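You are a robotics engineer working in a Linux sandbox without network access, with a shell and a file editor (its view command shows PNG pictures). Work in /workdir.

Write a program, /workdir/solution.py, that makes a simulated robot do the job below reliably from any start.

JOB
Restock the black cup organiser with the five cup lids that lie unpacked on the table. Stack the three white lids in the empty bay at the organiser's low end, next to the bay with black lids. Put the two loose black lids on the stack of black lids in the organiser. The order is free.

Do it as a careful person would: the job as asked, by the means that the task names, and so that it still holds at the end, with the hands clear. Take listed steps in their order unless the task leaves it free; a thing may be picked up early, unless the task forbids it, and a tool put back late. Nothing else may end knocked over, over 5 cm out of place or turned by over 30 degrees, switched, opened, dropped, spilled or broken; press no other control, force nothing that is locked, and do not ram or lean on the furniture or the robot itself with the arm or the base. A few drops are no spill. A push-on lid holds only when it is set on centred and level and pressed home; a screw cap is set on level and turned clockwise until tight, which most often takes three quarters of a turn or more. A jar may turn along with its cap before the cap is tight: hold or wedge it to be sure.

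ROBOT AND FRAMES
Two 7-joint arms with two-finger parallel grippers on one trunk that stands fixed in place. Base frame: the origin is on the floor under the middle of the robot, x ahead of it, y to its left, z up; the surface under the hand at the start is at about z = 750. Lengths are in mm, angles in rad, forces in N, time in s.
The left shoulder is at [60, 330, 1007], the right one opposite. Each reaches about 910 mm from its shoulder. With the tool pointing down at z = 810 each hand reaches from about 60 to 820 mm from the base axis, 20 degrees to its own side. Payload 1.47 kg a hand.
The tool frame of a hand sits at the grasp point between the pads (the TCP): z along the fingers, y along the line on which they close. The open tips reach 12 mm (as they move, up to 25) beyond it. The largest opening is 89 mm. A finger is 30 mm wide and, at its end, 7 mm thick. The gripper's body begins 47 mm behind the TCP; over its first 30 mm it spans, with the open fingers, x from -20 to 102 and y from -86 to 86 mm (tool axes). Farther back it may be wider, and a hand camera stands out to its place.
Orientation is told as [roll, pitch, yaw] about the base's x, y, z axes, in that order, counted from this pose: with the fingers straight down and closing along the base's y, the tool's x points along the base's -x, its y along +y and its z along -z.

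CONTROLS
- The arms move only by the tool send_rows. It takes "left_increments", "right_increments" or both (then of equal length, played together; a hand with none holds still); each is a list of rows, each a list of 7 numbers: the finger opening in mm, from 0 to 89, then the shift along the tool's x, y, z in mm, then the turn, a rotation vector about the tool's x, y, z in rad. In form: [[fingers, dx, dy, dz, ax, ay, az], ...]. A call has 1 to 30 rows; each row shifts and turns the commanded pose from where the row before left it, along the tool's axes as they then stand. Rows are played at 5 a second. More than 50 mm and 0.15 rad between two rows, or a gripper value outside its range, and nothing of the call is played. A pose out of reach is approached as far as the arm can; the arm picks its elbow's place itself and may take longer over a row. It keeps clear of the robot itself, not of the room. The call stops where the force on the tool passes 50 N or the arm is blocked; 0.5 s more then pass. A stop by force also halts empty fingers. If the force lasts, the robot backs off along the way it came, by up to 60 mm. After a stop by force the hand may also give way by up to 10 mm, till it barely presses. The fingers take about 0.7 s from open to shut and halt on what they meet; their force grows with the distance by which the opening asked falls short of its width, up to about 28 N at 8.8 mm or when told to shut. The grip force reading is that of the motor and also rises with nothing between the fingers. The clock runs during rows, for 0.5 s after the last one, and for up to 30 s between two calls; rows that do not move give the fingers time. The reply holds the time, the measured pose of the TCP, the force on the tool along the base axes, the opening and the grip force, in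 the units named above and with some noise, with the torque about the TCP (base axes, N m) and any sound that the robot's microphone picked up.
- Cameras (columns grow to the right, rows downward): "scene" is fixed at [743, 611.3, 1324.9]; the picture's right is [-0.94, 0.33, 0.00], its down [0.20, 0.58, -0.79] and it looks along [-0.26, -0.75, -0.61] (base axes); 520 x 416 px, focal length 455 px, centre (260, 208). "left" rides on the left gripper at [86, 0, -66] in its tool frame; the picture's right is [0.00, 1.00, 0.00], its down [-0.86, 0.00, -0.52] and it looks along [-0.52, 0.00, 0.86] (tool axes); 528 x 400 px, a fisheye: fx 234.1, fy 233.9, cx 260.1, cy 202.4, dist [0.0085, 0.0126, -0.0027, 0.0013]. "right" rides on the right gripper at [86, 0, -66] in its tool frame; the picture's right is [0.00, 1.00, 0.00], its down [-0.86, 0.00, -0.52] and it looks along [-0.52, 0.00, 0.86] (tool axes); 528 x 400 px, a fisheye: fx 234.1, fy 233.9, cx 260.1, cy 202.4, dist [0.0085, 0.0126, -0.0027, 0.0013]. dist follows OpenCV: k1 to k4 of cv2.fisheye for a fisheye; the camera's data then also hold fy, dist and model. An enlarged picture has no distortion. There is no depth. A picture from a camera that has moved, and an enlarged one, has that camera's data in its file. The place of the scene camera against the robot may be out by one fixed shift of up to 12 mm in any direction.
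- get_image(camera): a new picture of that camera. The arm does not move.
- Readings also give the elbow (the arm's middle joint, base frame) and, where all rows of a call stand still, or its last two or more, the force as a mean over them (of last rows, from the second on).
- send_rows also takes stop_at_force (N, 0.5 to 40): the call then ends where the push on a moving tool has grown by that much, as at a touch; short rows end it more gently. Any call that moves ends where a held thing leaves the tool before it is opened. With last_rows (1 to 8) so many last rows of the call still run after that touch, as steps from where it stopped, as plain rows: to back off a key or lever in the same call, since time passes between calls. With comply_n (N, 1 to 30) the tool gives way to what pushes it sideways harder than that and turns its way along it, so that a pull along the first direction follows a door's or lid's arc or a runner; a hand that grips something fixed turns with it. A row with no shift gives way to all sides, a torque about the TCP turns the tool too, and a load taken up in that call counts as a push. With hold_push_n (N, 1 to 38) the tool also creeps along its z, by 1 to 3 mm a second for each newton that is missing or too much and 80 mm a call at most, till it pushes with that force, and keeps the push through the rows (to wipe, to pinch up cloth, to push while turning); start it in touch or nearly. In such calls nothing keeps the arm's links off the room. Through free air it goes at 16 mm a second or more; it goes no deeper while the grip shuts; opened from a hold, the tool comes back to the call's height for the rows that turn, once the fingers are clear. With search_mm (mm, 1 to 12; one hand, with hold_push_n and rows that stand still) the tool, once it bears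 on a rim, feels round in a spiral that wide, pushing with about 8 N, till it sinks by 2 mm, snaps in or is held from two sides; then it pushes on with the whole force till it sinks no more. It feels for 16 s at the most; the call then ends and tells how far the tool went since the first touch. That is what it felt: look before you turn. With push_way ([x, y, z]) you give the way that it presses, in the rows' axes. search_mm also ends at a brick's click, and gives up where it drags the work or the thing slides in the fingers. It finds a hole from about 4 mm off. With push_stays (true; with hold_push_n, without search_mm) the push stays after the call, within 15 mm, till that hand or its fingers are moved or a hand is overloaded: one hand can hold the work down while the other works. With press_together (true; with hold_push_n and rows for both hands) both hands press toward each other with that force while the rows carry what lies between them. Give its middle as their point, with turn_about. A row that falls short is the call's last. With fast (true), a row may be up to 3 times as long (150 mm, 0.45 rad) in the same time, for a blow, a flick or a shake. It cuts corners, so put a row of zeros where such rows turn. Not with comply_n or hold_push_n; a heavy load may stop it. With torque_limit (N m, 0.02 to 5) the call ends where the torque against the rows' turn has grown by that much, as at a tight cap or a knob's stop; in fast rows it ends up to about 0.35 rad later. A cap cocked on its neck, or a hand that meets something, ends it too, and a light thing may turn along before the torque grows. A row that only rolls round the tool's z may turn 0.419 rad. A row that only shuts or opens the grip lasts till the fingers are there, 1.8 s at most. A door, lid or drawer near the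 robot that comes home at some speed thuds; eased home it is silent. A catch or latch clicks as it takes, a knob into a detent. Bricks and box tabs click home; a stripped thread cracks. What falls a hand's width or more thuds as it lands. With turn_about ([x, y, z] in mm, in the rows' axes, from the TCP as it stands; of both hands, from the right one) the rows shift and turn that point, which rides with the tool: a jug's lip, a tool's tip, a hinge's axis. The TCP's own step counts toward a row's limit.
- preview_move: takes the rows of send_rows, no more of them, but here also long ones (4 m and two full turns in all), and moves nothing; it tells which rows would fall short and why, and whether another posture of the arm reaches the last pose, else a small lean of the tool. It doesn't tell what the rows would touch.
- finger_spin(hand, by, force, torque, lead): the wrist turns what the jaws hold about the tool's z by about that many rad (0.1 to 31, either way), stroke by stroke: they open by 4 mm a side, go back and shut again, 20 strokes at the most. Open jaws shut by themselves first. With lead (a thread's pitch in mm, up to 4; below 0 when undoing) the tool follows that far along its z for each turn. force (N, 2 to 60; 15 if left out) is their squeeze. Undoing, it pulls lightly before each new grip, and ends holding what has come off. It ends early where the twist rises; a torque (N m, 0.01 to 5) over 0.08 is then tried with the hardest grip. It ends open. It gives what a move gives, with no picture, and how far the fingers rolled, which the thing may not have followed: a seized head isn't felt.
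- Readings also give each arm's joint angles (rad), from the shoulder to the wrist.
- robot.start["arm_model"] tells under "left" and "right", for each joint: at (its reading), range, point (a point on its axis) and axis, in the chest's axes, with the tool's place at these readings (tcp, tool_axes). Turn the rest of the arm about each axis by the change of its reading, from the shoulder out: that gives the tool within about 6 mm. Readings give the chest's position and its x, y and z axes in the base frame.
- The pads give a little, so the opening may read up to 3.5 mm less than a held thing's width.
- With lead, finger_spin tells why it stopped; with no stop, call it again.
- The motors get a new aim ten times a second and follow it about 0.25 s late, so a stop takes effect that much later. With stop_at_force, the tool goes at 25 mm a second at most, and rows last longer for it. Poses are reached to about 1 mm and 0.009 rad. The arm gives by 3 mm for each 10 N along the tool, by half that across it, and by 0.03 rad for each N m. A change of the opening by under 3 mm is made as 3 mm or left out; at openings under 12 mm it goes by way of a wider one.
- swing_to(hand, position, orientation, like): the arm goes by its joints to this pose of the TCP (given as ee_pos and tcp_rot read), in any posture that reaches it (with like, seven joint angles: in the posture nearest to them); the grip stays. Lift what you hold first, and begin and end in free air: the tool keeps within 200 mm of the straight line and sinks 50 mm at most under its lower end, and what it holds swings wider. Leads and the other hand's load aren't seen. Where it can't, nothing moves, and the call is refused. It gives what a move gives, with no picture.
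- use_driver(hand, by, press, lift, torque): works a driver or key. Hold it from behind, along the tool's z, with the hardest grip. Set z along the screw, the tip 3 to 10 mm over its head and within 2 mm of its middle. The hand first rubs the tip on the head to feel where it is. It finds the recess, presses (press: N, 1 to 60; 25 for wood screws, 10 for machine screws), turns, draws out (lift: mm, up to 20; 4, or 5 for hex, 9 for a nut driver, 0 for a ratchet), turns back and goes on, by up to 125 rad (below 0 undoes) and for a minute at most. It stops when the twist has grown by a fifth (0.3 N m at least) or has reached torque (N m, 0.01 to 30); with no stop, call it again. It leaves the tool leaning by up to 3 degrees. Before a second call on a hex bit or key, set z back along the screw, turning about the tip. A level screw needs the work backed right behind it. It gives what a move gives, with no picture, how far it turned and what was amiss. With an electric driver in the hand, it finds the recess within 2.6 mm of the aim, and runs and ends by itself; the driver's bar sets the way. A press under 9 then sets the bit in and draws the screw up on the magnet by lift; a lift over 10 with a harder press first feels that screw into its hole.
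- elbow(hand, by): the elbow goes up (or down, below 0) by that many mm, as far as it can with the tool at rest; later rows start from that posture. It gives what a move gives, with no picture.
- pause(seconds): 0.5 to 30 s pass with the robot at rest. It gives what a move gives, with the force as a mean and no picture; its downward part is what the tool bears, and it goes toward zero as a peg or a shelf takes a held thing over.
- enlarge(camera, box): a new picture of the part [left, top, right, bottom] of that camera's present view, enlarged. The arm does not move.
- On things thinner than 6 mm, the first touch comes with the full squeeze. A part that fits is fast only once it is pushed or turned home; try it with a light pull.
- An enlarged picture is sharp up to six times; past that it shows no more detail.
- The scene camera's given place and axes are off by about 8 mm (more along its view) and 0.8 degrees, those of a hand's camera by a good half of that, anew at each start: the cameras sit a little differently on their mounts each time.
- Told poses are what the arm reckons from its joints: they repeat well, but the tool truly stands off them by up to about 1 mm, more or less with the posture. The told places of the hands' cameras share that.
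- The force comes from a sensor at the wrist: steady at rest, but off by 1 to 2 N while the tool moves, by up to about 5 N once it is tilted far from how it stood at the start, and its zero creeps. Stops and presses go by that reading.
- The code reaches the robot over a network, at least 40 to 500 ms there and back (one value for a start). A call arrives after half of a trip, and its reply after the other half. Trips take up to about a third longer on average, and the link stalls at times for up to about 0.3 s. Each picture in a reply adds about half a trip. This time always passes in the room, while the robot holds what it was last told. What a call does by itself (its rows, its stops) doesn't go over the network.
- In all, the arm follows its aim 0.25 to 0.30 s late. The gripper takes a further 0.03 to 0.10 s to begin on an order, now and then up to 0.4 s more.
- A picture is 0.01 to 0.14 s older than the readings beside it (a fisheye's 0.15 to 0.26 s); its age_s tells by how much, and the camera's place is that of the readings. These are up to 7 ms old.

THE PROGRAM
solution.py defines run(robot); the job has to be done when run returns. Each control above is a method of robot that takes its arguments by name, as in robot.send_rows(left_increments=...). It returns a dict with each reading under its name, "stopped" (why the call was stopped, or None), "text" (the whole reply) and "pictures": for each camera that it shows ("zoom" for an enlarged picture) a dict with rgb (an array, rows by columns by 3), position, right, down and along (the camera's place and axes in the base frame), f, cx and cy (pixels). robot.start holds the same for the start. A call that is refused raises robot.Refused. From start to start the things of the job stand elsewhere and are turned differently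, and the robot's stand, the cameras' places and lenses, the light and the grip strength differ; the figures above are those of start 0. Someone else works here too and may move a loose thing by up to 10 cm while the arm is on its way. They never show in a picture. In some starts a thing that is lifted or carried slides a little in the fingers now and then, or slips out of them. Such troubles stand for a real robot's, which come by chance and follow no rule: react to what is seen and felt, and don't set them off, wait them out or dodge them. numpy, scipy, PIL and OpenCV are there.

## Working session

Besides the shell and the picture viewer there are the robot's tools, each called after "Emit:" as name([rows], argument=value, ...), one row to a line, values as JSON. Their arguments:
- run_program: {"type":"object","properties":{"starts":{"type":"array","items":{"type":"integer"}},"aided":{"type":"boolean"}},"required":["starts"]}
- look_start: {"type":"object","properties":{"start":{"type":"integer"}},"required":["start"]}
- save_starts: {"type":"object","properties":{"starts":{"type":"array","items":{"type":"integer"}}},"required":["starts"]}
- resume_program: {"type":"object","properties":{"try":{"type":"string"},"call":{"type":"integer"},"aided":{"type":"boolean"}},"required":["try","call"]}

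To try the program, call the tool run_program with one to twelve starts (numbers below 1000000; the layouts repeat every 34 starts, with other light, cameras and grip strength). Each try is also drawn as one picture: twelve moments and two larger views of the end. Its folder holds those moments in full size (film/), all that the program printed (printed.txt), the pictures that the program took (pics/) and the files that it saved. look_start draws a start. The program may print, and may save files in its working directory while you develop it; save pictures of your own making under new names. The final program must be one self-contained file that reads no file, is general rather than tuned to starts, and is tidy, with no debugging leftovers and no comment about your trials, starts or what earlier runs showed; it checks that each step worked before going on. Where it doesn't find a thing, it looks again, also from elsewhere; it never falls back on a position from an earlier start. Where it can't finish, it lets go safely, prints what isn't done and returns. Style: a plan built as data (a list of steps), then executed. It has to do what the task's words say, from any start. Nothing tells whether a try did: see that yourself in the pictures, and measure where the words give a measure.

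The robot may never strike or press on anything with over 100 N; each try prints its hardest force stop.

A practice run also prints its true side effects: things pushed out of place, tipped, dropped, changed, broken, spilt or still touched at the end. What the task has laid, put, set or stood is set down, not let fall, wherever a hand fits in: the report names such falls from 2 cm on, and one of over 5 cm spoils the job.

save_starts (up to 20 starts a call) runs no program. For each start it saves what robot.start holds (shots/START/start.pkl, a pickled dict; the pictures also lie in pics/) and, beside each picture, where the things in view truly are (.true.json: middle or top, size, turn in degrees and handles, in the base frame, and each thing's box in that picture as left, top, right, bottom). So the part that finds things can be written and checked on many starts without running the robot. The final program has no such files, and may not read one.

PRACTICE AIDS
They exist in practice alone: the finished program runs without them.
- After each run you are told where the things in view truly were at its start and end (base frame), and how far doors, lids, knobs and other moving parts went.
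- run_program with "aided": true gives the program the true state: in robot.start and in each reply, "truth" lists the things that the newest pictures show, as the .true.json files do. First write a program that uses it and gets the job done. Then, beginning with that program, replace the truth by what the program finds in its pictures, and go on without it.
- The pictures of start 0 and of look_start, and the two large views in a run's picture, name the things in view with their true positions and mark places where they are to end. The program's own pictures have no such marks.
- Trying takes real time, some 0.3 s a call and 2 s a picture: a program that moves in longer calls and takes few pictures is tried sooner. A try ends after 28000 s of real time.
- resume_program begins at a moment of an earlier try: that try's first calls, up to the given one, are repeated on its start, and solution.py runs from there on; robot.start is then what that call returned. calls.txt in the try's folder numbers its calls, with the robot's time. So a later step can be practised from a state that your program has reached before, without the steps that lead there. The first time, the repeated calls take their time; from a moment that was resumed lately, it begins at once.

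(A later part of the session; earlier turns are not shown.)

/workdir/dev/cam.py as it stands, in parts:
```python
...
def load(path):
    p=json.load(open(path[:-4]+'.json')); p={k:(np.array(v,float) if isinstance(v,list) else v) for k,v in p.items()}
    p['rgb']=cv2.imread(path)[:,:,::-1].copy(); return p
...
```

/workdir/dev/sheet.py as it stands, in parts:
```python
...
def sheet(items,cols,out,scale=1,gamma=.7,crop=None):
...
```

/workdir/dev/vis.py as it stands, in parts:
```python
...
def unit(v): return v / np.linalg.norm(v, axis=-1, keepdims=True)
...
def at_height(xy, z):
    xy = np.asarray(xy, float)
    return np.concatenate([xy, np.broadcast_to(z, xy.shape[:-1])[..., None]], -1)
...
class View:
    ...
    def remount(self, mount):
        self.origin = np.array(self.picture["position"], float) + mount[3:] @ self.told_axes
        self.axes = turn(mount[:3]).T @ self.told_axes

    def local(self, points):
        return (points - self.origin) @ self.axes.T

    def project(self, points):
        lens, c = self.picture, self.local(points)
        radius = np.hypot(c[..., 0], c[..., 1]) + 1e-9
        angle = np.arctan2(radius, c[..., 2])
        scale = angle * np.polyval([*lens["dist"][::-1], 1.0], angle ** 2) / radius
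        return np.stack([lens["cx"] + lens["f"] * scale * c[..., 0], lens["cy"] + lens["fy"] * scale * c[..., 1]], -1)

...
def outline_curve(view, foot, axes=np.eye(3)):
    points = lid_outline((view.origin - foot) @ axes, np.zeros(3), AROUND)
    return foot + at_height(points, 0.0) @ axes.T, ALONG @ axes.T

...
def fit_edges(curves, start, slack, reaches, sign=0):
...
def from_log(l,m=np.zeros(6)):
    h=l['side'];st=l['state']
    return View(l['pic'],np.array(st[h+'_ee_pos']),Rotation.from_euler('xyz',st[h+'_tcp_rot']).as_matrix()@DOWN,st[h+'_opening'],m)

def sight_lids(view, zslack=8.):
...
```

```bash
cd /workdir; cat dev/vis.py; cat dev/t2.py
```

```text
import numpy as np, cv2
from dataclasses import dataclass
from scipy.ndimage import gaussian_filter1d, maximum_filter
from scipy.optimize import least_squares
from scipy.spatial.transform import Rotation
DOWN = np.diag([-1.0, 1.0, -1.0]); TABLE = 750.0
LID_RADIUS=47.5
LID_RINGS = np.array([[47.5, 0.0], [47.5, 4.5], [39.8, 16.0]])
def turn(vector): return Rotation.from_rotvec(vector).as_matrix()
def unit(v): return v / np.linalg.norm(v, axis=-1, keepdims=True)
def grid(*axes): return np.stack(np.meshgrid(*axes, indexing="ij"), -1)
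def at_height(xy, z):
    xy = np.asarray(xy, float)
    return np.concatenate([xy, np.broadcast_to(z, xy.shape[:-1])[..., None]], -1)
def compass(count):
    angles = np.arange(count) * 2 * np.pi / count
    return np.stack([np.cos(angles), np.sin(angles)], -1)

class View:
    def __init__(self, picture, tcp, tool, opening, mount):
        self.picture, self.tcp, self.tool = picture, tcp, tool
        rgb = cv2.GaussianBlur(picture["rgb"].astype(np.float32), (0, 0), 0.6)
        red, green, blue = np.moveaxis(rgb, -1, 0)
        self.tones = np.dstack([(red + green + blue) / 3, 1.2 * (blue - (red + green) / 2), 0.8 * (red - green)])
        u, _, v = np.linalg.svd(np.array([picture[k] for k in ("right", "down", "along")], float))
        self.told_axes = u @ v
        self.remount(mount)
        rows, columns = np.indices(rgb.shape[:2])
        in_lens = np.hypot(columns - picture["cx"], rows - picture["cy"]) < 1.08 * picture["f"]
        self.clear = (in_lens & (rows > 2) & (rows < picture["cy"] + 0.56 * picture["f"])).astype(np.uint8)
        for side in (-1, 1):
            pad = grid([-18, 18], side * (opening / 2 + np.array([-2, 15])), [-30, 17])
            link = grid([-18, 18], side * np.array([opening / 2 - 8, 88]), [-80, -24])
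            for part in (pad, link):
                self.hide(tcp + part.reshape(-1, 3) @ tool.T)

    def remount(self, mount):
        self.origin = np.array(self.picture["position"], float) + mount[3:] @ self.told_axes
        self.axes = turn(mount[:3]).T @ self.told_axes

    def local(self, points):
        return (points - self.origin) @ self.axes.T

    def project(self, points):
        lens, c = self.picture, self.local(points)
        radius = np.hypot(c[..., 0], c[..., 1]) + 1e-9
        angle = np.arctan2(radius, c[..., 2])
        scale = angle * np.polyval([*lens["dist"][::-1], 1.0], angle ** 2) / radius
        return np.stack([lens["cx"] + lens["f"] * scale * c[..., 0], lens["cy"] + lens["fy"] * scale * c[..., 1]], -1)

    def hide(self, points):
        cv2.fillConvexPoly(self.clear, cv2.convexHull(self.project(points).astype(np.int32)), 0)

    def sample(self, points):
        pixels = self.project(points).astype(np.float32)
        return (cv2.remap(self.tones, pixels, None, cv2.INTER_LINEAR),
                cv2.remap(self.clear, pixels, None, cv2.INTER_NEAREST) > 0)

def lid_outline(eye, foot, directions):
    """Outline of level lids as seen from eye, on the plane of their feet."""
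    height = eye[2] - foot[..., 2:]
    spread = height / (height - LID_RINGS[:, 1])
    centres = eye[:2] + (foot[..., None, :2] - eye[:2]) * spread[..., None]
    radii = LID_RINGS[:, 0] * spread
    ring = (centres @ directions.T + radii[..., None]).argmax(-2)
    return (np.take_along_axis(centres, ring[..., None], -2) + np.take_along_axis(radii, ring, -1)[..., None] * directions)

AROUND = compass(90)
ALONG = at_height(AROUND[:, ::-1] * [-1, 1], 0.0)
def outline_curve(view, foot, axes=np.eye(3)):
    points = lid_outline((view.origin - foot) @ axes, np.zeros(3), AROUND)
    return foot + at_height(points, 0.0) @ axes.T, ALONG @ axes.T

def find_edges(view, points, tangents, reach, sign=0):
    rays = unit(points - view.origin)
    normals = unit(np.cross(rays, tangents))
    pixel = np.linalg.norm(points - view.origin, axis=1) / view.picture["f"]
    steps = np.linspace(-1, 1, 41) * (reach + 1.5 * pixel)[:, None]
    lines = points[:, None] + steps[..., None] * normals[:, None]
    samples = [view.sample(lines + shift * tangents[:, None]) for shift in (-1.6, -0.8, 0, 0.8, 1.6)]
    tones = np.mean([s[0] for s in samples], 0)
    seen = np.all([s[1] for s in samples], (0, 2))
    spacing = steps[:, 1] - steps[:, 0]
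    slope = np.gradient(gaussian_filter1d(tones, 1.0, axis=1), axis=1) * (pixel / spacing)[:, None, None]
    strength = np.maximum(sign * slope[..., 0], 0) if sign else np.linalg.norm(slope, axis=-1)
    peaks = np.zeros(strength.shape, bool)
    peaks[:, 1:-1] = (strength[:, 1:-1] >= strength[:, :-2]) & (strength[:, 1:-1] > strength[:, 2:])
    merit = peaks * strength * np.exp(-np.linspace(-1.3, 1.3, 41) ** 2)
    row, best = np.arange(len(points)), merit.argmax(1).clip(1, 39)
    low, top, high = (strength[row, best + k] for k in (-1, 0, 1))
    offset = steps[row, best] + spacing * np.clip(0.5 * (high - low) / (2 * top - low - high + 1e-6), -0.5, 0.5)
    weight = seen * peaks[row, best] * top ** 2 / (top ** 2 + 1.5 ** 2)
    return view.local(points + offset[:, None] * normals), normals @ view.axes.T, weight, seen, pixel

@dataclass
class Fit:
    values: np.ndarray
    seen: float
    match: float

def fit_edges(curves, start, slack, reaches, sign=0):
    start = np.array(start, float); values = start
    for reach in reaches:
        edges = [find_edges(*curve, reach, sign) for curve in curves(values)]
        weight, seen, pixel = (np.concatenate([e[k] for e in edges]) for k in (2, 3, 4))
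        def misses(v):
            return np.concatenate([((view.local(points) - e[0]) * e[1]).sum(1) for (view, points, _), e in zip(curves(v), edges)]) / pixel
        tolerance = np.maximum(0.5, 0.25 * reach / pixel)
        for _ in range(4):
            miss = misses(values)
            jacobian = np.stack([(misses(values + d) - miss) * 1e3 for d in np.diag(slack) * 1e-3], 1)
            w = weight / (1 + (miss / tolerance) ** 2)
            step = np.linalg.solve(jacobian.T * w @ jacobian + np.eye(len(start)), jacobian.T * w @ miss + (values - start) / slack)
            values = values - step * slack
    agree = weight * (np.abs(misses(values)) < 1.0)
    return Fit(values, seen.mean(), agree.sum() / max(seen.sum(), 1))

def lid_candidates(view, low, high, z=TABLE, pitch=3.0):
    margin, fine = 90.0, 1.5
    corner = np.array(low, float) - margin
    plane = grid(*[np.arange(a, b + margin, fine) for a, b in zip(corner, high)])
    tones, seen = view.sample(at_height(plane, z))
    seen = cv2.erode(seen.astype(np.uint8), np.ones((5, 5), np.uint8))
    dx, dy = np.gradient(cv2.GaussianBlur(tones, (0, 0), 0.8), axis=(0, 1))
    xx, yy, xy = (cv2.GaussianBlur((a * b).sum(-1), (0, 0), 1.0) for a, b in ((dx, dx), (dy, dy), (dx, dy)))
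    field = (xx - yy + 2j * xy) / (xx + yy + 1.0) * seen
    centres = grid(*[np.arange(a, b, pitch) for a, b in zip(low, high)])
    directions = compass(32)
    cells = np.rint((lid_outline(view.origin, at_height(centres, z), directions) - corner) / fine).astype(int)
    i, j = cells[..., 0].clip(0, seen.shape[0] - 1), cells[..., 1].clip(0, seen.shape[1] - 1)
    votes = (field[i, j] * (directions @ [1, -1j]) ** 2).real
    score = votes.sum(-1) / np.maximum(seen[i, j].sum(-1), 24)
    best = (score == maximum_filter(score, int(60 / pitch))) & (score > 0.3)
    order = np.argsort(-score[best])
    return centres[best][order], score[best][order]

def from_log(l,m=np.zeros(6)):
    h=l['side'];st=l['state']
    return View(l['pic'],np.array(st[h+'_ee_pos']),Rotation.from_euler('xyz',st[h+'_tcp_rot']).as_matrix()@DOWN,st[h+'_opening'],m)

def sight_lids(view, zslack=8.):
    out=[]
    span=0.95*(view.origin[2]-TABLE)
    C,S=lid_candidates(view,view.origin[:2]-span,view.origin[:2]+span)
    for c,sc in zip(C,S):
        if sc<0.55 or np.linalg.norm(c-view.origin[:2])>span: continue
        f=fit_edges(lambda p:[(view,*outline_curve(view,p))],[*c,TABLE],np.array([10,10,zslack]),(4,2.5,1.5))
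        if f.seen>0.8 and f.match>0.65: out.append(f)
    return out
def calibrate(views):
    lids=[];pairs=[]
    for v in views:
        for f in sight_lids(v):
            d=[np.linalg.norm(f.values[:2]-l) for l in lids]
            if not d or min(d)>35: lids.append(f.values[:2]); k=len(lids)-1
            else: k=int(np.argmin(d))
            pairs.append((v,k,v.local(f.values)))
    def res(p):
        for v in views: v.remount(p[:6])
        L=at_height(p[6:].reshape(-1,2),TABLE)
        r=[]
        for v,k,c in pairs:
            m=v.local(L[k]); r.append([*((unit(m)-unit(c))*234/0.5),(np.linalg.norm(m)/np.linalg.norm(c)-1)/0.015])
        return np.r_[np.ravel(r),p[:6]/SL]
    SL=np.array([.008]*3+[5.]*3)
    p=least_squares(res,np.r_[np.zeros(6),np.ravel(lids)],loss='soft_l1',x_scale=np.r_[SL,np.ones(2*len(lids))]).x
    print('coarse',p[:3]*57.3,p[3:6],len(pairs))
    def curves(p):
        for v in views: v.remount(p[:6])
        L=at_height(p[6:].reshape(-1,2),TABLE)
        return [(v,*outline_curve(v,L[k])) for v,k,_ in pairs]
    f=fit_edges(curves,p,np.r_[SL,np.full(2*len(lids),5.)],(2.5,1.5,1.0))
    print('fine',f.values[:3]*57.3,f.values[3:6],f.match); 
    return f.values[:6],f.values[6:].reshape(-1,2),p[:6]
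from vis import *
import pickle,time
np.set_printoptions(precision=2,suppress=True,linewidth=200)
M={}
for run in('007_start14','007_start0'):
  L=pickle.load(open(f'../runs/{run}/log.pkl','rb'))
  for h in('left','right'):
    t0=time.time()
    m,lids,m0=calibrate([from_log(l) for l in L if l['tag']=='cal' and l['side']==h]); M[run,h]=m
    print(run,h,lids.round(1).tolist(),time.time()-t0)
    for l in L:
        if l['side']==h and l['tag'] in('hover','low'):
            o=[]
            for mm in (m,m0):
              v=from_log(l,mm)
              c=min([t['centre'] for t in l['truth'] if t['name']=='cup lid'],key=lambda c:np.hypot(c[0]-v.tcp[0],c[1]-v.tcp[1]))
              f=fit_edges(lambda p:[(v,*outline_curve(v,p))],[c[0]+1,c[1]-1,750],np.array([10,10,3.]),(4,2.5,1.5))
              g=fit_edges(lambda p:[(v,*outline_curve(v,p))],[c[0]+1,c[1]-1,750],np.array([10,10,.01]),(4,2.5,1.5))
              o+=[(f.values-[c[0],c[1],750])@v.tool,round(f.match,2),((g.values-[c[0],c[1],750])@v.tool)[:2]]
            print('  ',l['tag'],*o)
pickle.dump(M,open('mounts.pkl','wb'))
```

```bash
cd /workdir; cat dev/model.py; cat dev/search.py; cat dev/sheet.py; cat dev/t3.py; tail -n +55 solution.py; nproc; free -g
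```

```text
import numpy as np
from scipy.spatial.transform import Rotation as Rot
R0=np.diag([-1.,1,-1])
def rot(roll=0,pitch=0,yaw=0): return Rot.from_euler('xyz',[roll,pitch,yaw]).as_matrix()@R0
def hand(wl=12,half=43):
    P=[]
    def sl(h,o,w):
        for x in np.linspace(-w,w,7):
            for s in(-1,1): P.append([x,s*(half+o),-h]); P.append([x,s*half,-h])
    for h in np.arange(0,38.1,1): sl(h,7,15)
    for h in np.arange(5,39.1,1): sl(h,14,9)
    for h in np.arange(39,90,1): sl(h,np.interp(h,[39,47.6,52.4,59.4,63,80],[15,20,25,30,35,43]),wl)
    return np.array(P)
# organiser frame: x from front outer face, y=0 at white bay centre
def clear(X):
    x,y,z=X.T
    def wall(dlat,top,slope):
        dv=(z-top)/np.hypot(1,slope)
        return np.where((dlat>0)&(dv>0),np.hypot(dlat,dv),np.maximum(dlat,dv))
    xs=np.clip(x,0,184)
    def band(v,a,b): return np.maximum(a-v,v-b)
    o=802.2+.452*xs
    ins=band(x,0,290); iny=band(y,-182,72)
    D=[wall(np.maximum(band(y,68,72),ins),o,.452),wall(np.maximum(band(y,-182,-178),ins),o,.452),
       wall(np.maximum(band(y,-74,-68),ins),788.7+.355*xs,.355),wall(np.maximum(band(x,108,112),iny),828+0*x,0),
       wall(np.maximum(band(x,0,4),iny),801+0*x,0)]
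    return np.min(D,0)
if __name__=='__main__':
    data=[(3.57,0,0,768.7),(7.33,0,0,772.4),(13.03,0,0,779.4),(17.8,0,0,784.2),(23.2,0,0,792.2),(5.03,.3,0,761.8),(9.29,.3,0,766.9),(15.8,.3,0,775.8),(4.57,.55,0,766.5),(10.6,.55,0,769),(15.2,.55,0,774.4),(9.96,0,-.3,777.8),(10,0,.3,764.4),(8.86,0,-.6,769.4),(10.7,0,.6,0),(10.8,.3,-.3,780.6),(10.6,.3,.3,766.3),(9.2,.3,-.6,785.9),(11,.3,.6,771.3)]
    for y,t,yaw,z in data:
        out=[]
        for wl in (8,12,16):
            H=hand(wl)@rot(0,-t,yaw).T
            zz=815
            while zz>750 and clear(H+[56,y-13,zz]).min()>0: zz-=.5
            out.append(zz)
        print(y,t,yaw,z,out)
    H0=hand(12)
    print('white: clearance by yaw, y offset')
    for lean in (0,.08,.15):
      L=Rot.from_rotvec(lean*np.array([-np.sin(.43),-np.cos(.43),0])).as_matrix()
      for yaw in np.arange(.3,1.01,.1):
        print(lean,round(yaw,2),[round(clear(H0@(L@rot(0,0,yaw)).T+[56,dy,762+47*lean]).min(),1) for dy in (-16,-12,-8,-4,0,4,8,12)])
    print('black')
    for lean in (0,.08,.15):
      L=Rot.from_rotvec(lean*np.array([np.sin(.43),-np.cos(.43),0])).as_matrix()
      for yaw in np.arange(-.6,-1.11,-.08):
        print(lean,round(yaw,2),[round(clear(H0@(L@rot(0,0,yaw)).T+[56,-126,798+47*lean]).min(),1)])
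from model import *
def stretch(S,tip,R):
    d=S-(tip-(246.8+14)*R[:,2]); a=d@R[:,2]
    return np.hypot(np.linalg.norm(d-a*R[:,2])-76,a)
H0=hand(8,42.6)
SL,SR=np.array([60,330,1007.]),np.array([60,-330,1007.])
def pitch_for(S,tip,yaw,lim=644):
    for p in np.arange(0,.41,.01):
        if max(stretch(S,tip+[0,0,dz],rot(0,-p,yaw)) for dz in(0,15))<lim: return p
for bx,by in [(646,13),(696,63),(746,113),(746,63),(746,13)]:
    print('bay',bx,by)
    for z in (763.5,769.5):
      for nm,S in(('L',SL),('R',SR)):
        res=[]
        for yaw in np.arange(-.3,.91,.1):
            p0=pitch_for(S,np.array([bx,by-5,z]),yaw)
            if p0 is None: continue
            for p in np.arange(p0,.36,.05):
              Hh=H0@rot(0,-p,yaw).T
              for dy in range(-14,7,2):
                for sx in (0,4,8):
                  res.append((round(clear(Hh+[56+sx*np.cos(yaw),dy+sx*np.sin(yaw),z]).min(),1),round(yaw,2),round(p,2),dy,sx))
        res.sort(reverse=True); print('  white',z,nm,np.array(res[:2]).tolist(),np.array([r for r in res if r[4]==0][:3]).tolist())
    for nm,S in(('L',SL),('R',SR)):
        res=[]
        for yaw in list(np.arange(-1.1,-.5,.04))+list(np.arange(.5,1.1,.04)):
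            p=pitch_for(S,np.array([bx,by-126,799.5]),yaw)
            if p is None: continue
            Hh=H0@rot(0,-p,yaw).T
            for sx in (0,2,4,6):
                  res.append((round(clear(Hh+[56+sx*np.cos(yaw),-126+sx*np.sin(yaw),799.5]).min(),1),round(yaw,2),round(p,2),sx))
        res.sort(reverse=True); print('  black',nm,np.array(res[:3]).tolist(),np.array([r for r in res if r[3]==0][:1]).tolist())
import pickle,sys,cv2,numpy as np
def sheet(items,cols,out,scale=1,gamma=.7,crop=None):
    ims=[]
    for name,rgb in items:
        i=(255*(rgb[:,:,::-1]/255.)**gamma).astype(np.uint8)
        if crop: i=i[crop[1]:crop[3],crop[0]:crop[2]]
        i=cv2.resize(i,None,fx=scale,fy=scale,interpolation=cv2.INTER_CUBIC if scale>1 else cv2.INTER_AREA)
        cv2.putText(i,name,(3,12),0,0.45,(0,255,255)); ims.append(i)
    h=max(i.shape[0] for i in ims);w=max(i.shape[1] for i in ims)
    M=np.zeros(((len(ims)+cols-1)//cols*h,cols*w,3),np.uint8)
    for k,i in enumerate(ims): M[k//cols*h:k//cols*h+i.shape[0],k%cols*w:k%cols*w+i.shape[1]]=i
    cv2.imwrite(out,M)
import cam, numpy as np, cv2
from scipy.optimize import least_squares
from scipy.ndimage import gaussian_filter1d
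np.set_printoptions(precision=2,suppress=True,linewidth=200)
obs=[]
for f,c in (('033_zoom',[542,-333,750]),('032_zoom',[787,195,750]),('005_zoom',[542,-333,750])):
    p=cam.load(f'../runs/003_start0/pics/{f}.png'); g=cv2.GaussianBlur(p['rgb'].astype(np.float32).mean(2),(0,0),1.0)
    bg=np.median(g[g>70]); m=(g<0.62*bg).astype(np.uint8); m=cv2.morphologyEx(m,cv2.MORPH_CLOSE,np.ones((5,5)))
    cs,_=cv2.findContours(m,cv2.RETR_EXTERNAL,cv2.CHAIN_APPROX_NONE); k=max(cs,key=cv2.contourArea)
    hull=np.zeros_like(m); cv2.fillConvexPoly(hull,cv2.convexHull(k),1); near=cv2.distanceTransform(hull,cv2.DIST_L2,3)<2.5
    k=k[:,0]; k=k[near[k[:,1],k[:,0]]&(k[:,1]>2)].astype(float)
    cen=k.mean(0); k+=0.5*(k-cen)/np.linalg.norm(k-cen,axis=1,keepdims=True)
    obs.append((p,k,np.array(c,float)))
def prof(q):
    a=np.linspace(0,np.pi/2,8)
    R=[(47.5,0)]+[(47.5-q[1]+q[1]*np.cos(t),q[0]-q[1]+q[1]*np.sin(t)) for t in a]+[(q[2]-q[4]+q[4]*np.cos(t),q[3]-q[4]+q[4]*np.sin(t)) for t in a]
    return np.array(R)
def res(x,rings=None):
    R=prof(x[:5]) if rings is None else rings; out=[]
    for i,(p,k,c) in enumerate(obs):
        cc=c+x[5+3*i:8+3*i]
        d=np.min([np.linalg.norm(cam.hit(p,k,2,cc[2]+z)[:,:2]-cc[:2],axis=1)-r for r,z in R],0); out.append(d)
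    return np.r_[np.concatenate(out),(x[1]-1.5)*1,(x[4]-2)*1,x[5:]*0.01]
r=least_squares(res,np.r_[5,1.5,40.5,17,2,np.zeros(9)],loss='soft_l1',f_scale=.2); print(r.x,np.sqrt(np.mean(r.fun**2))); print(prof(r.x[:5]).T)
    r=robot.get_image(camera=h.side)
    LOG.append(dict(tag=tag,side=h.side,pic=r['pictures'][h.side],truth=r.get('truth'),state={k:v for k,v in h.state.items() if k.startswith(h.side)}))
    return r.get('truth')
def run(robot):
    try: run2(robot)
    finally: pickle.dump(LOG,open('log.pkl','wb'))
def run2(robot):
    L,R=Hand(robot,'left'),Hand(robot,'right')
    T=robot.start['truth']
    bay=np.array([t['top'] for t in T if t['name']=='front left organiser bay'][0])
    lids=[np.array(t['centre'][:2]) for t in T if t['name']=='cup lid' and t['centre'][2]<765]
    def park(h):
        g=1 if h is L else -1
        h.move([*h.tip()[:2],max(h.tip()[2],930)],[340,500*g,990],yaw=1.0*g,pitch=0,still=0)
    park(R)
    for h,g in ((L,1),(R,-1)):
        h.move([670,260*g,960],yaw=0.15*g); snap(robot,h,'survey')
        h.move([420,130*g,1000],yaw=0); snap(robot,h,'survey')
        c=min(lids,key=lambda p:np.linalg.norm(p-[450,40*g]))
        for z,yaw in ((930,1.3),(930,2.9),(830,3.3),(830,1.8),(830,0.3)):
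            h.move([*c,z],yaw=yaw*g); snap(robot,h,'cal')
        for c in lids:
            if (c[1]>0)==(g>0):
                yaw=.55 if g>0 else -.8
                h.move([*h.tip()[:2],900],[*c,900],[*c,840],yaw=yaw,pitch=0.1); snap(robot,h,'hover')
        h.move([*h.tip()[:2],920],[bay[0]-30,bay[1]-55,930],yaw=0,pitch=0); snap(robot,h,'org')
        h.move([bay[0],bay[1]-(0 if g>0 else 126),890],yaw=.55 if g>0 else -.8,pitch=.1); snap(robot,h,'org')
        h.move([bay[0]+20,bay[1]-(0 if g>0 else 126),880],yaw=0,pitch=0); snap(robot,h,'org')
        park(h)
2
               total        used        free      shared  buff/cache   available
Mem:               3           0           3           0           0           3
Swap:              0           0           0
```

```bash
cd /workdir; python -c "
import pickle
L=pickle.load(open('runs/008_start1/log.pkl','rb'))
for l in L: print(l['tag'],l['side'],l['state'][l['side']+'_ee_pos'],l['state'][l['side']+'_tcp_rot'])
for t in L[0]['truth']: print(t)
print({k:v for k,v in L[0]['pic'].items() if k!='rgb'})
"
```

```text
survey left [670.1, 259.5, 973.4] [0.002, -0.002, 0.152]
survey left [419.7, 130.8, 1015.1] [-0.004, 0.0, 0.0]
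cal left [478.3, 78.6, 944.2] [0.003, -0.001, 1.299]
cal left [478.1, 78.6, 944.2] [-0.003, -0.002, 2.901]
cal left [478.2, 77.6, 843.5] [0.005, 0.005, -2.983]
cal left [478.2, 77.2, 843.6] [0.002, -0.002, 1.796]
cal left [478.5, 77.8, 844.3] [0.003, 0.002, 0.302]
hover left [532.7, 223.9, 853.1] [-0.005, -0.101, 0.548]
hover left [477.5, 77.3, 853.8] [0.002, -0.101, 0.551]
hover left [678.7, 278.6, 852.8] [-0.002, -0.096, 0.554]
org left [665.0, 57.8, 944.2] [0.002, -0.001, -0.004]
org left [695.1, 112.5, 903.2] [0.002, -0.098, 0.55]
org left [715.6, 113.3, 894.8] [0.0, -0.007, 0.005]
survey right [669.1, -259.0, 972.7] [-0.005, -0.008, -0.147]
survey right [419.9, -130.2, 1016.3] [0.0, 0.003, 0.0]
cal right [389.5, -128.4, 944.0] [-0.004, 0.003, -1.297]
cal right [389.4, -128.5, 944.8] [0.0, 0.0, -2.901]
cal right [391.0, -128.5, 843.7] [0.0, 0.0, 2.983]
cal right [389.3, -127.4, 843.7] [0.002, -0.002, -1.799]
cal right [389.9, -128.3, 843.2] [0.001, -0.002, -0.302]
hover right [389.2, -127.6, 853.7] [0.0, -0.098, -0.803]
hover right [516.3, -259.3, 854.1] [-0.002, -0.099, -0.798]
org right [663.9, 57.5, 944.9] [0.054, -0.087, -0.002]
org right [695.0, -12.3, 903.1] [0.009, -0.098, -0.801]
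org right [715.4, -13.7, 894.3] [0.031, -0.078, -0.002]
{'name': 'cup lid', 'centre': [535.0, 224.0, 758.0], 'size': [95.0, 95.0, 17.0], 'yaw': -104.0, 'tilt': 0, 'foot_top_z': [750.0, 767.0]}
{'name': 'front left organiser bay', 'top': [696.0, 113.0, 753.0], 'size': [136.0, 104.0], 'yaw': -90.0}
{'name': 'cup lid', 'centre': [478.0, 78.0, 758.0], 'size': [95.0, 95.0, 17.0], 'yaw': -119.0, 'tilt': 0, 'foot_top_z': [750.0, 767.0]}
{'name': 'cup lid', 'centre': [390.0, -128.0, 758.0], 'size': [95.0, 95.0, 17.0], 'yaw': 168.0, 'tilt': 0, 'foot_top_z': [750.0, 767.0]}
{'name': 'cup lid', 'centre': [517.0, -261.0, 758.0], 'size': [95.0, 95.0, 17.0], 'yaw': 152.0, 'tilt': 0, 'foot_top_z': [750.0, 767.0]}
{'name': 'front right organiser bay', 'top': [695.0, -13.0, 753.0], 'size': [104.0, 104.0], 'yaw': -90.0}
{'name': 'cup lid', 'centre': [680.0, 280.0, 758.0], 'size': [95.0, 95.0, 17.0], 'yaw': -90.0, 'tilt': 0, 'foot_top_z': [750.0, 767.0]}
{'name': 'cup lid', 'centre': [696.0, -13.0, 773.0], 'size': [95.0, 95.0, 17.0], 'yaw': -150.0, 'tilt': 0, 'foot_top_z': [765.0, 782.0]}
{'name': 'cup lid', 'centre': [696.0, -13.0, 779.0], 'size': [95.0, 95.0, 17.0], 'yaw': -60.0, 'tilt': 0, 'foot_top_z': [771.0, 788.0]}
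{'name': 'cup lid', 'centre': [696.0, -13.0, 785.0], 'size': [95.0, 95.0, 17.0], 'yaw': 30.0, 'tilt': 0, 'foot_top_z': [777.0, 794.0]}
{'name': 'cup lid', 'centre': [696.0, -13.0, 791.0], 'size': [95.0, 95.0, 17.0], 'yaw': 120.0, 'tilt': 0, 'foot_top_z': [783.0, 800.0]}
{'name': 'paper cup', 'centre': [876.0, 92.0, 907.0], 'size': [90.0, 90.0, 130.0], 'yaw': 67.0, 'tilt': 180, 'foot_top_z': [842.0, 972.0]}
{'name': 'paper cup', 'centre': [876.0, 92.0, 892.0], 'size': [90.0, 90.0, 130.0], 'yaw': 112.0, 'tilt': 180, 'foot_top_z': [827.0, 957.0]}
{'name': 'paper cup', 'centre': [876.0, 92.0, 876.0], 'size': [90.0, 90.0, 130.0], 'yaw': 157.0, 'tilt': 180, 'foot_top_z': [811.0, 941.0]}
{'name': 'paper cup', 'centre': [876.0, 92.0, 860.0], 'size': [90.0, 90.0, 130.0], 'yaw': -158.0, 'tilt': 180, 'foot_top_z': [795.0, 925.0]}
{'name': 'cup organiser', 'centre': [785.0, 58.0, 818.0], 'size': [254.0, 290.0, 136.0], 'yaw': -90.0, 'tilt': 0, 'foot_top_z': [750.0, 886.0]}
{'position': array([ 584.7,  245.9, 1038.6]), 'right': array([-0.1498,  0.9887,  0.0017]), 'down': array([0.8455, 0.1273, 0.5186]), 'along': array([ 0.5125,  0.0791, -0.855 ]), 'f': 234.1, 'cx': 260.1, 'cy': 202.4, 'fy': 233.9, 'dist': array([ 0.0085,  0.0126, -0.0027,  0.0013]), 'model': 'fisheye', 'age_s': 0.234}
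```

```bash
cd /workdir/dev; python -c "
import pickle
from sheet import sheet
for s in (1,5):
  L=pickle.load(open(f'../runs/008_start{s}/log.pkl','rb'))
  sheet([(f'{i} '+l['tag']+' '+l['side'],l['pic']['rgb']) for i,l in enumerate(L) if l['tag'] in('survey','org')],4,f'm{1 if s==1 else 2}.png',0.9,0.8)
"
```

```text
(no output)
```

View /workdir/dev/m1.png

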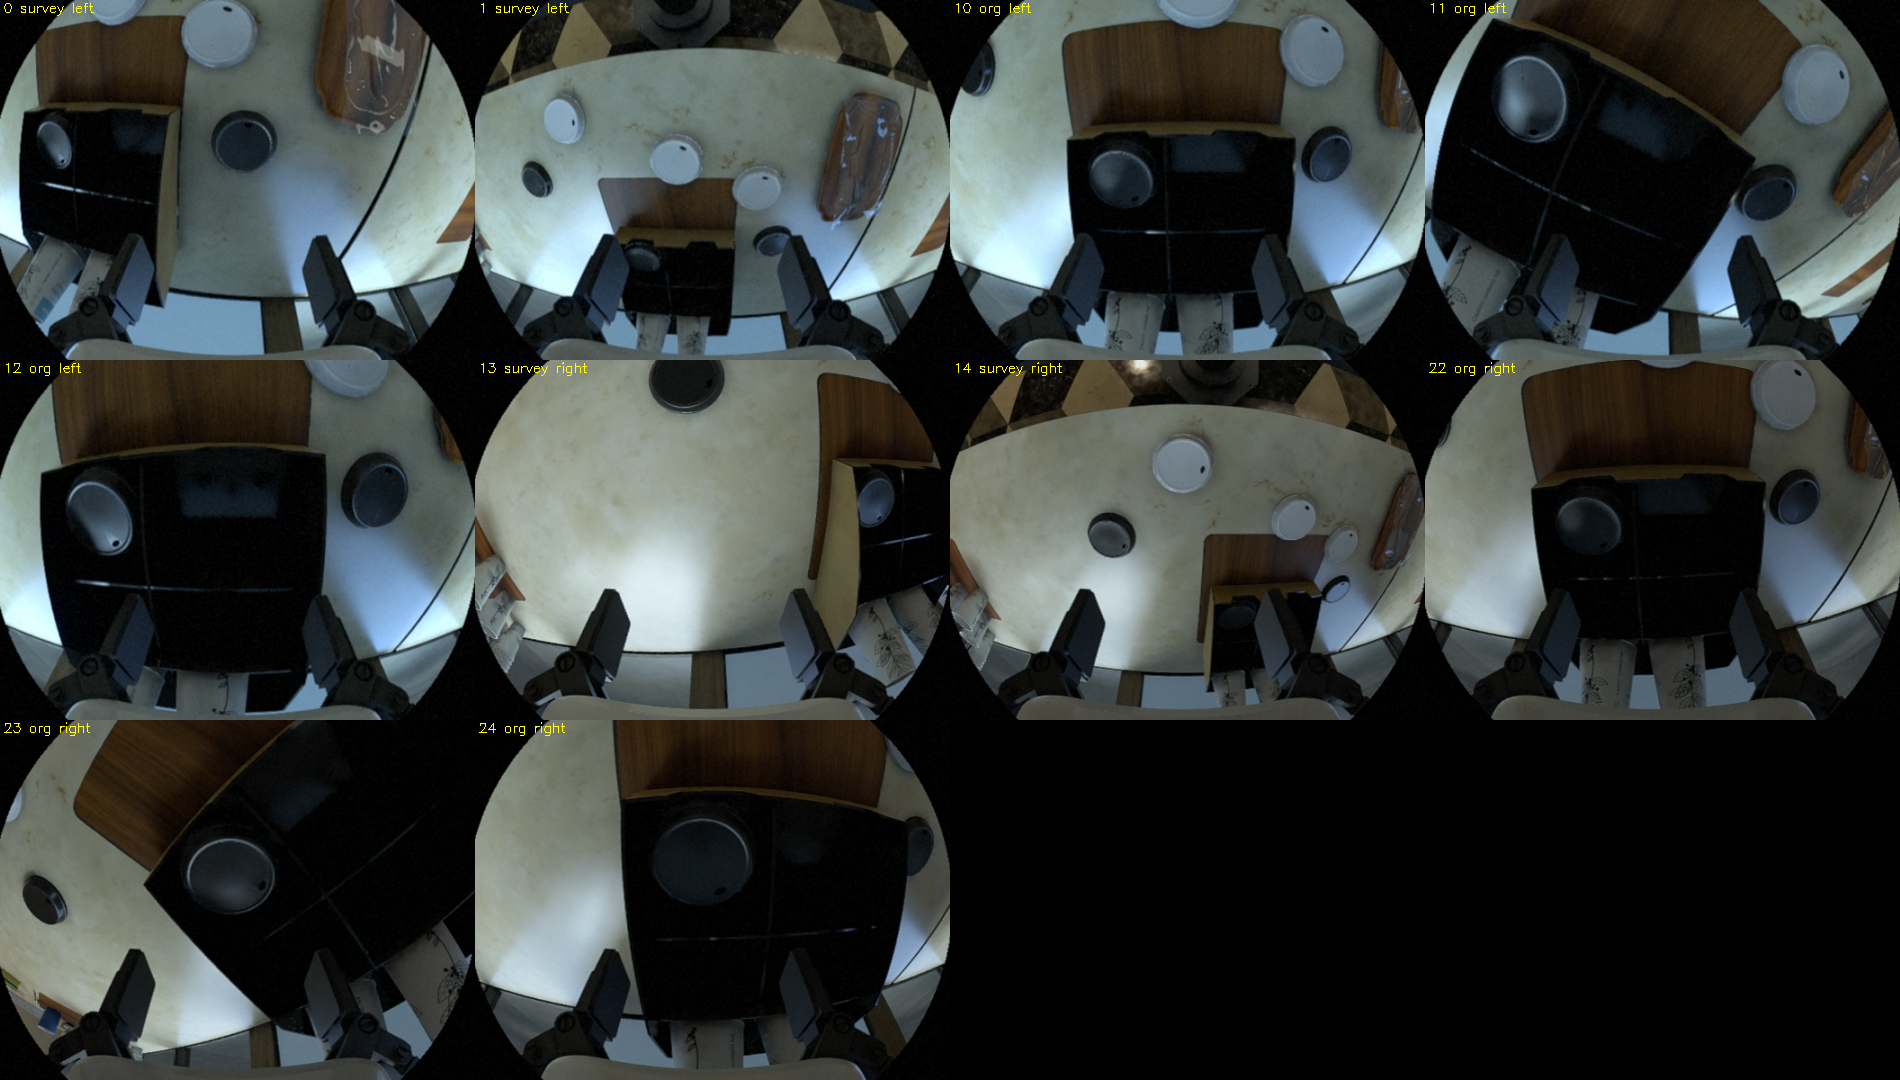

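View /workdir/dev/m2.png

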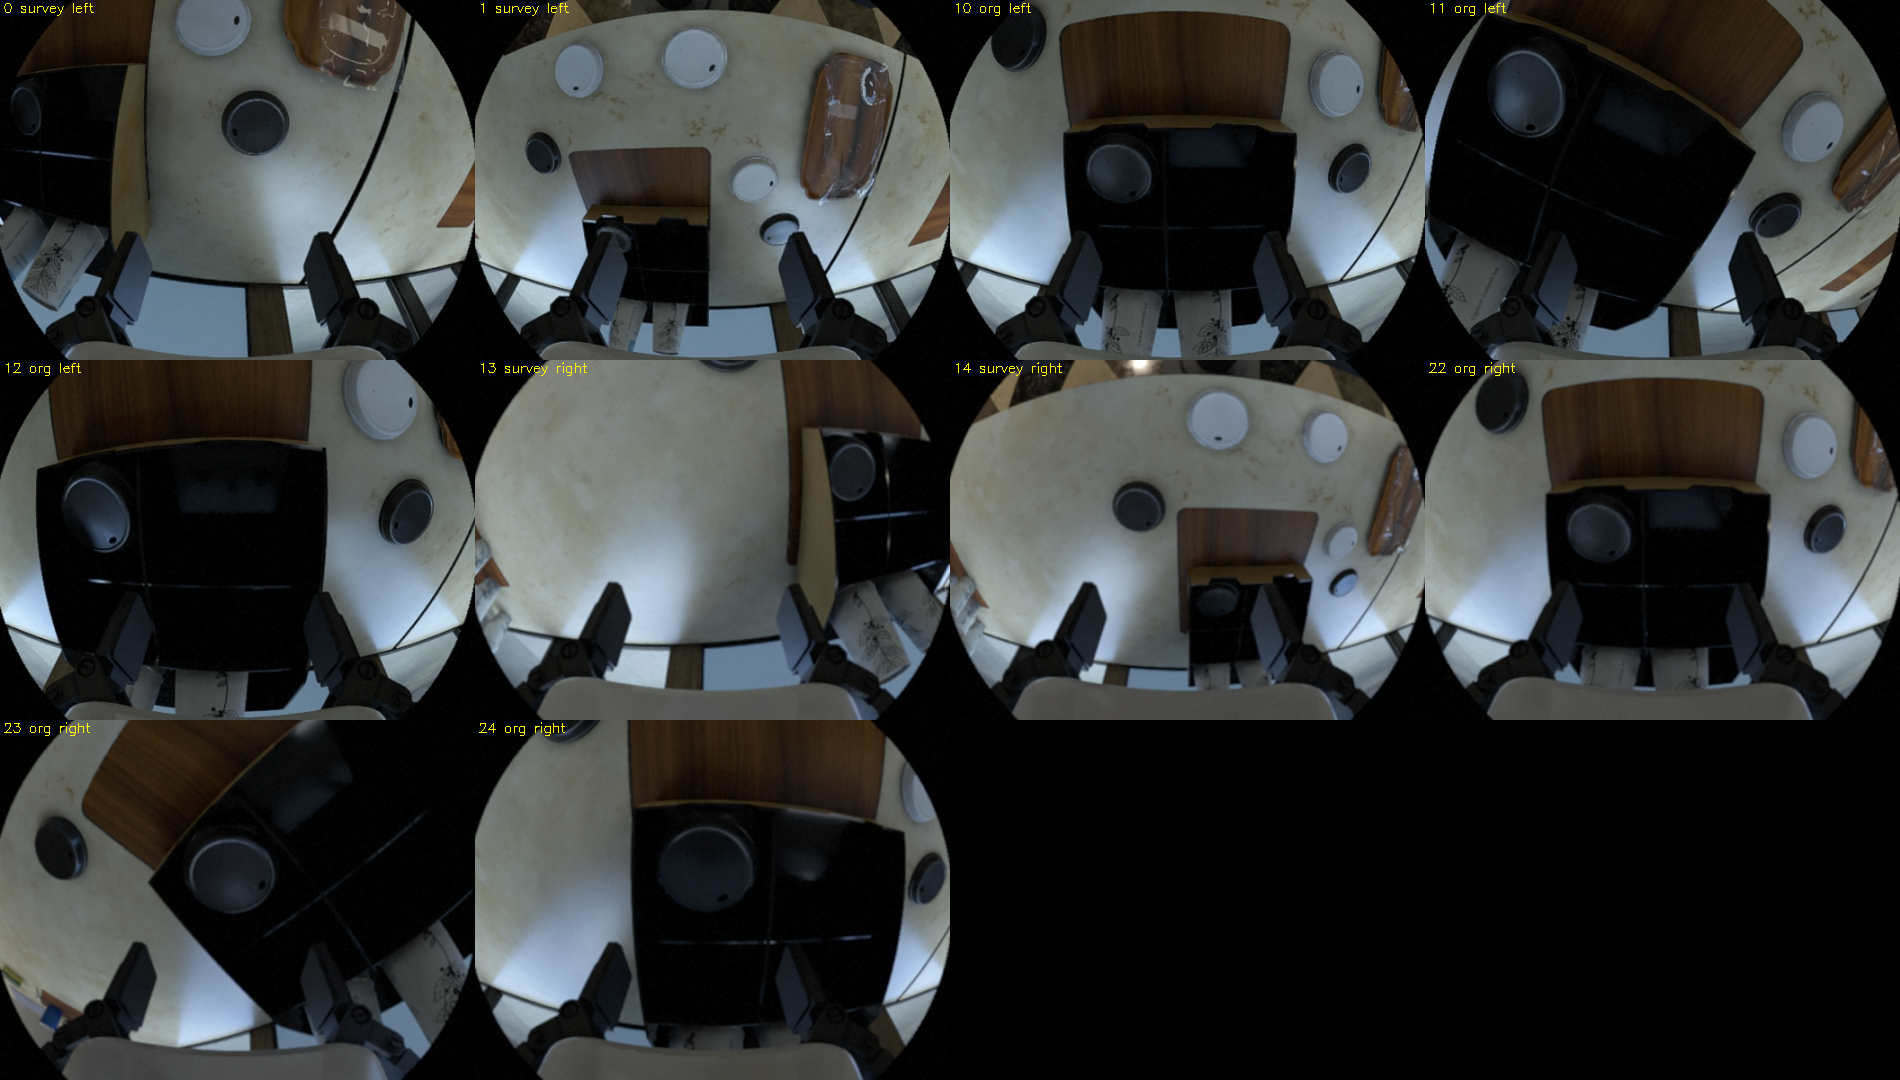

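```bash
cd /workdir/dev; cat > t4.py <<'E'
from vis import *
import pickle,time
np.set_printoptions(precision=2,suppress=True,linewidth=200)
RUNS=['008_start1','008_start2','008_start4','008_start5','008_start8','008_start23','007_start14','007_start0']
SL=np.array([.008]*3+[5.]*3)
M={}
for run in RUNS:
  L=pickle.load(open(f'../runs/{run}/log.pkl','rb'))
  for h in('left','right'):
    ls=[l for l in L if l['tag'] in('cal','survey','hover','org') and l['side']==h]
    if run.startswith('007'): ls=[l for l in ls if l['tag']=='cal']
    pairs=[]
    views=[]
    for l in ls:
        v=from_log(l); views.append(v)
        T=np.array([t['centre'][:2] for t in l['truth'] if t['name']=='cup lid' and t['centre'][2]<760])
        for f in sight_lids(v):
            d=np.linalg.norm(T-f.values[:2],axis=1)
            if d.min()<20: pairs.append((v,at_height(T[d.argmin()],750),v.local(f.values)))
    def res(p):
        for v in views: v.remount(p[:6])
        r=[]
        for v,c0,c in pairs:
            m=v.local(c0); r.append([*((unit(m)-unit(c))*234/0.5),(np.linalg.norm(m)/np.linalg.norm(c)-1)/0.015])
        return np.r_[np.ravel(r),p[:6]/SL]
    p=least_squares(res,np.zeros(6),loss='soft_l1',x_scale=SL).x
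    def curves(p):
        for v in views: v.remount(p[:6])
        return [(v,*outline_curve(v,c0)) for v,c0,_ in pairs]
    f=fit_edges(curves,p,SL,(2.5,1.5,1.0))
    print(run,h,len(pairs),p[:3]*57.3,p[3:],f.values[:3]*57.3,f.values[3:],round(f.match,2))
    M[run,h]=f.values
pickle.dump(M,open('true_mounts.pkl','wb'))
E
time python t4.py
```

```text
008_start1 left 18 [ 0.44 -0.   -0.08] [ 4.95 -4.8   1.71] [ 0.39 -0.03 -0.18] [ 5.07 -4.93  1.23] 0.8
008_start1 right 12 [-0.74  0.41  0.17] [ 1.81 -4.46  2.7 ] [-0.95  0.35  0.18] [ 2.33 -5.04  1.42] 0.82
008_start2 left 12 [-0.4   0.82  0.26] [-1.13  4.21 -8.19] [-0.58  0.95  0.37] [-1.67  3.26 -8.31] 0.7
008_start2 right 15 [-0.51  0.18  0.27] [-0.7   2.62  2.25] [-0.53  0.28  0.29] [-1.14  2.61  1.86] 0.82
008_start4 left 16 [-0.24  0.19 -0.23] [ 2.28 -1.    1.68] [-0.35  0.08 -0.27] [ 2.66 -1.32  0.96] 0.78
008_start4 right 13 [-0.28  0.75  0.38] [-0.81 -0.88 10.73] [-0.38  0.61  0.47] [-0.13 -1.3   9.72] 0.84
008_start5 left 13 [-1.08  0.13  0.01] [ 5.26 -6.15  2.83] [-1.44  0.25  0.15] [ 4.53 -7.58  2.53] 0.85
008_start5 right 13 [-0.13 -0.11 -0.24] [ 3.59 -1.48 -4.1 ] [-0.33 -0.19 -0.28] [ 3.97 -2.13 -5.  ] 0.86
008_start8 left 13 [-0.02  0.12  0.01] [  2.27   0.38 -11.62] [-0.17  0.14  0.02] [  2.16  -0.14 -12.84] 0.82
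008_start8 right 16 [-0.6   0.16  0.44] [ 0.7  -0.99  4.83] [-0.74  0.24  0.46] [ 0.32 -1.44  3.97] 0.79
008_start23 left 17 [-0.27  0.21  0.02] [ 2.76  0.56 -1.83] [-0.48  0.21 -0.01] [ 2.81 -0.18 -2.66] 0.84
008_start23 right 12 [-0.17 -0.26  0.32] [-3.55  1.11  8.54] [-0.43 -0.33  0.35] [-3.29  0.21  7.63] 0.86
007_start14 left 15 [-0.04 -0.15  0.12] [-1.67 -1.33 -6.06] [-0.02 -0.21  0.1 ] [-1.33 -0.83 -6.95] 0.89
007_start14 right 8 [ 0.03  0.43 -0.17] [-1.35  0.04  1.02] [ 0.03  0.45 -0.15] [-1.61 -0.09  0.56] 0.94
007_start0 left 11 [0.03 0.1  0.39] [-2.99  1.27  0.11] [-0.1   0.09  0.25] [-2.75  0.77 -1.17] 0.84
007_start0 right 2 [ 0.   -0.01 -0.07] [ 0.66  1.38 -5.47] [-0.04 -0.06 -0.19] [ 1.7   1.21 -6.75] 0.99
real	0m16.444s
user	0m16.078s
sys	0m0.680s
```

```bash
cd /workdir/dev; cat > t5.py <<'E'
from vis import *
import pickle,time
M=pickle.load(open('true_mounts.pkl','rb'))
RUNS=['008_start1','008_start2','008_start4','008_start5','008_start8','008_start23']
tiles=[]
for run in RUNS:
  L=pickle.load(open(f'../runs/{run}/log.pkl','rb'))
  row=[]
  for l in [l for l in L if l['tag']=='hover'][:5]:
    v=from_log(l,M[run,l['side']])
    c=min([t['centre'] for t in l['truth'] if t['name']=='cup lid'],key=lambda c:np.hypot(c[0]-v.tcp[0],c[1]-v.tcp[1]))
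    px=v.project(np.array([c[0],c[1],758.]))
    x0,y0=int(px[0])-70,int(px[1])-62
    im=l['pic']['rgb'][y0:y0+124,x0:x0+140,::-1]
    im=cv2.resize(im,None,fx=2.7,fy=2.7,interpolation=cv2.INTER_CUBIC).astype(np.float32)
    im=np.clip((im-np.percentile(im,0.5))*255/(np.percentile(im,99.8)-np.percentile(im,0.5)),0,255).astype(np.uint8)
    P=v.project(outline_curve(v,np.array([c[0],c[1],750.]))[0])[::5]
    for p in P: cv2.circle(im,tuple(((p-[x0,y0]+.5)*2.7-.5).round().astype(int).tolist()),1,(0,0,255),-1)
    row.append(im)
  tiles.append(np.hstack(row))
cv2.imwrite('m1.png',np.vstack(tiles[:3]));cv2.imwrite('m2.png',np.vstack(tiles[3:]))
E
python t5.py
```

```text
(no output)
```

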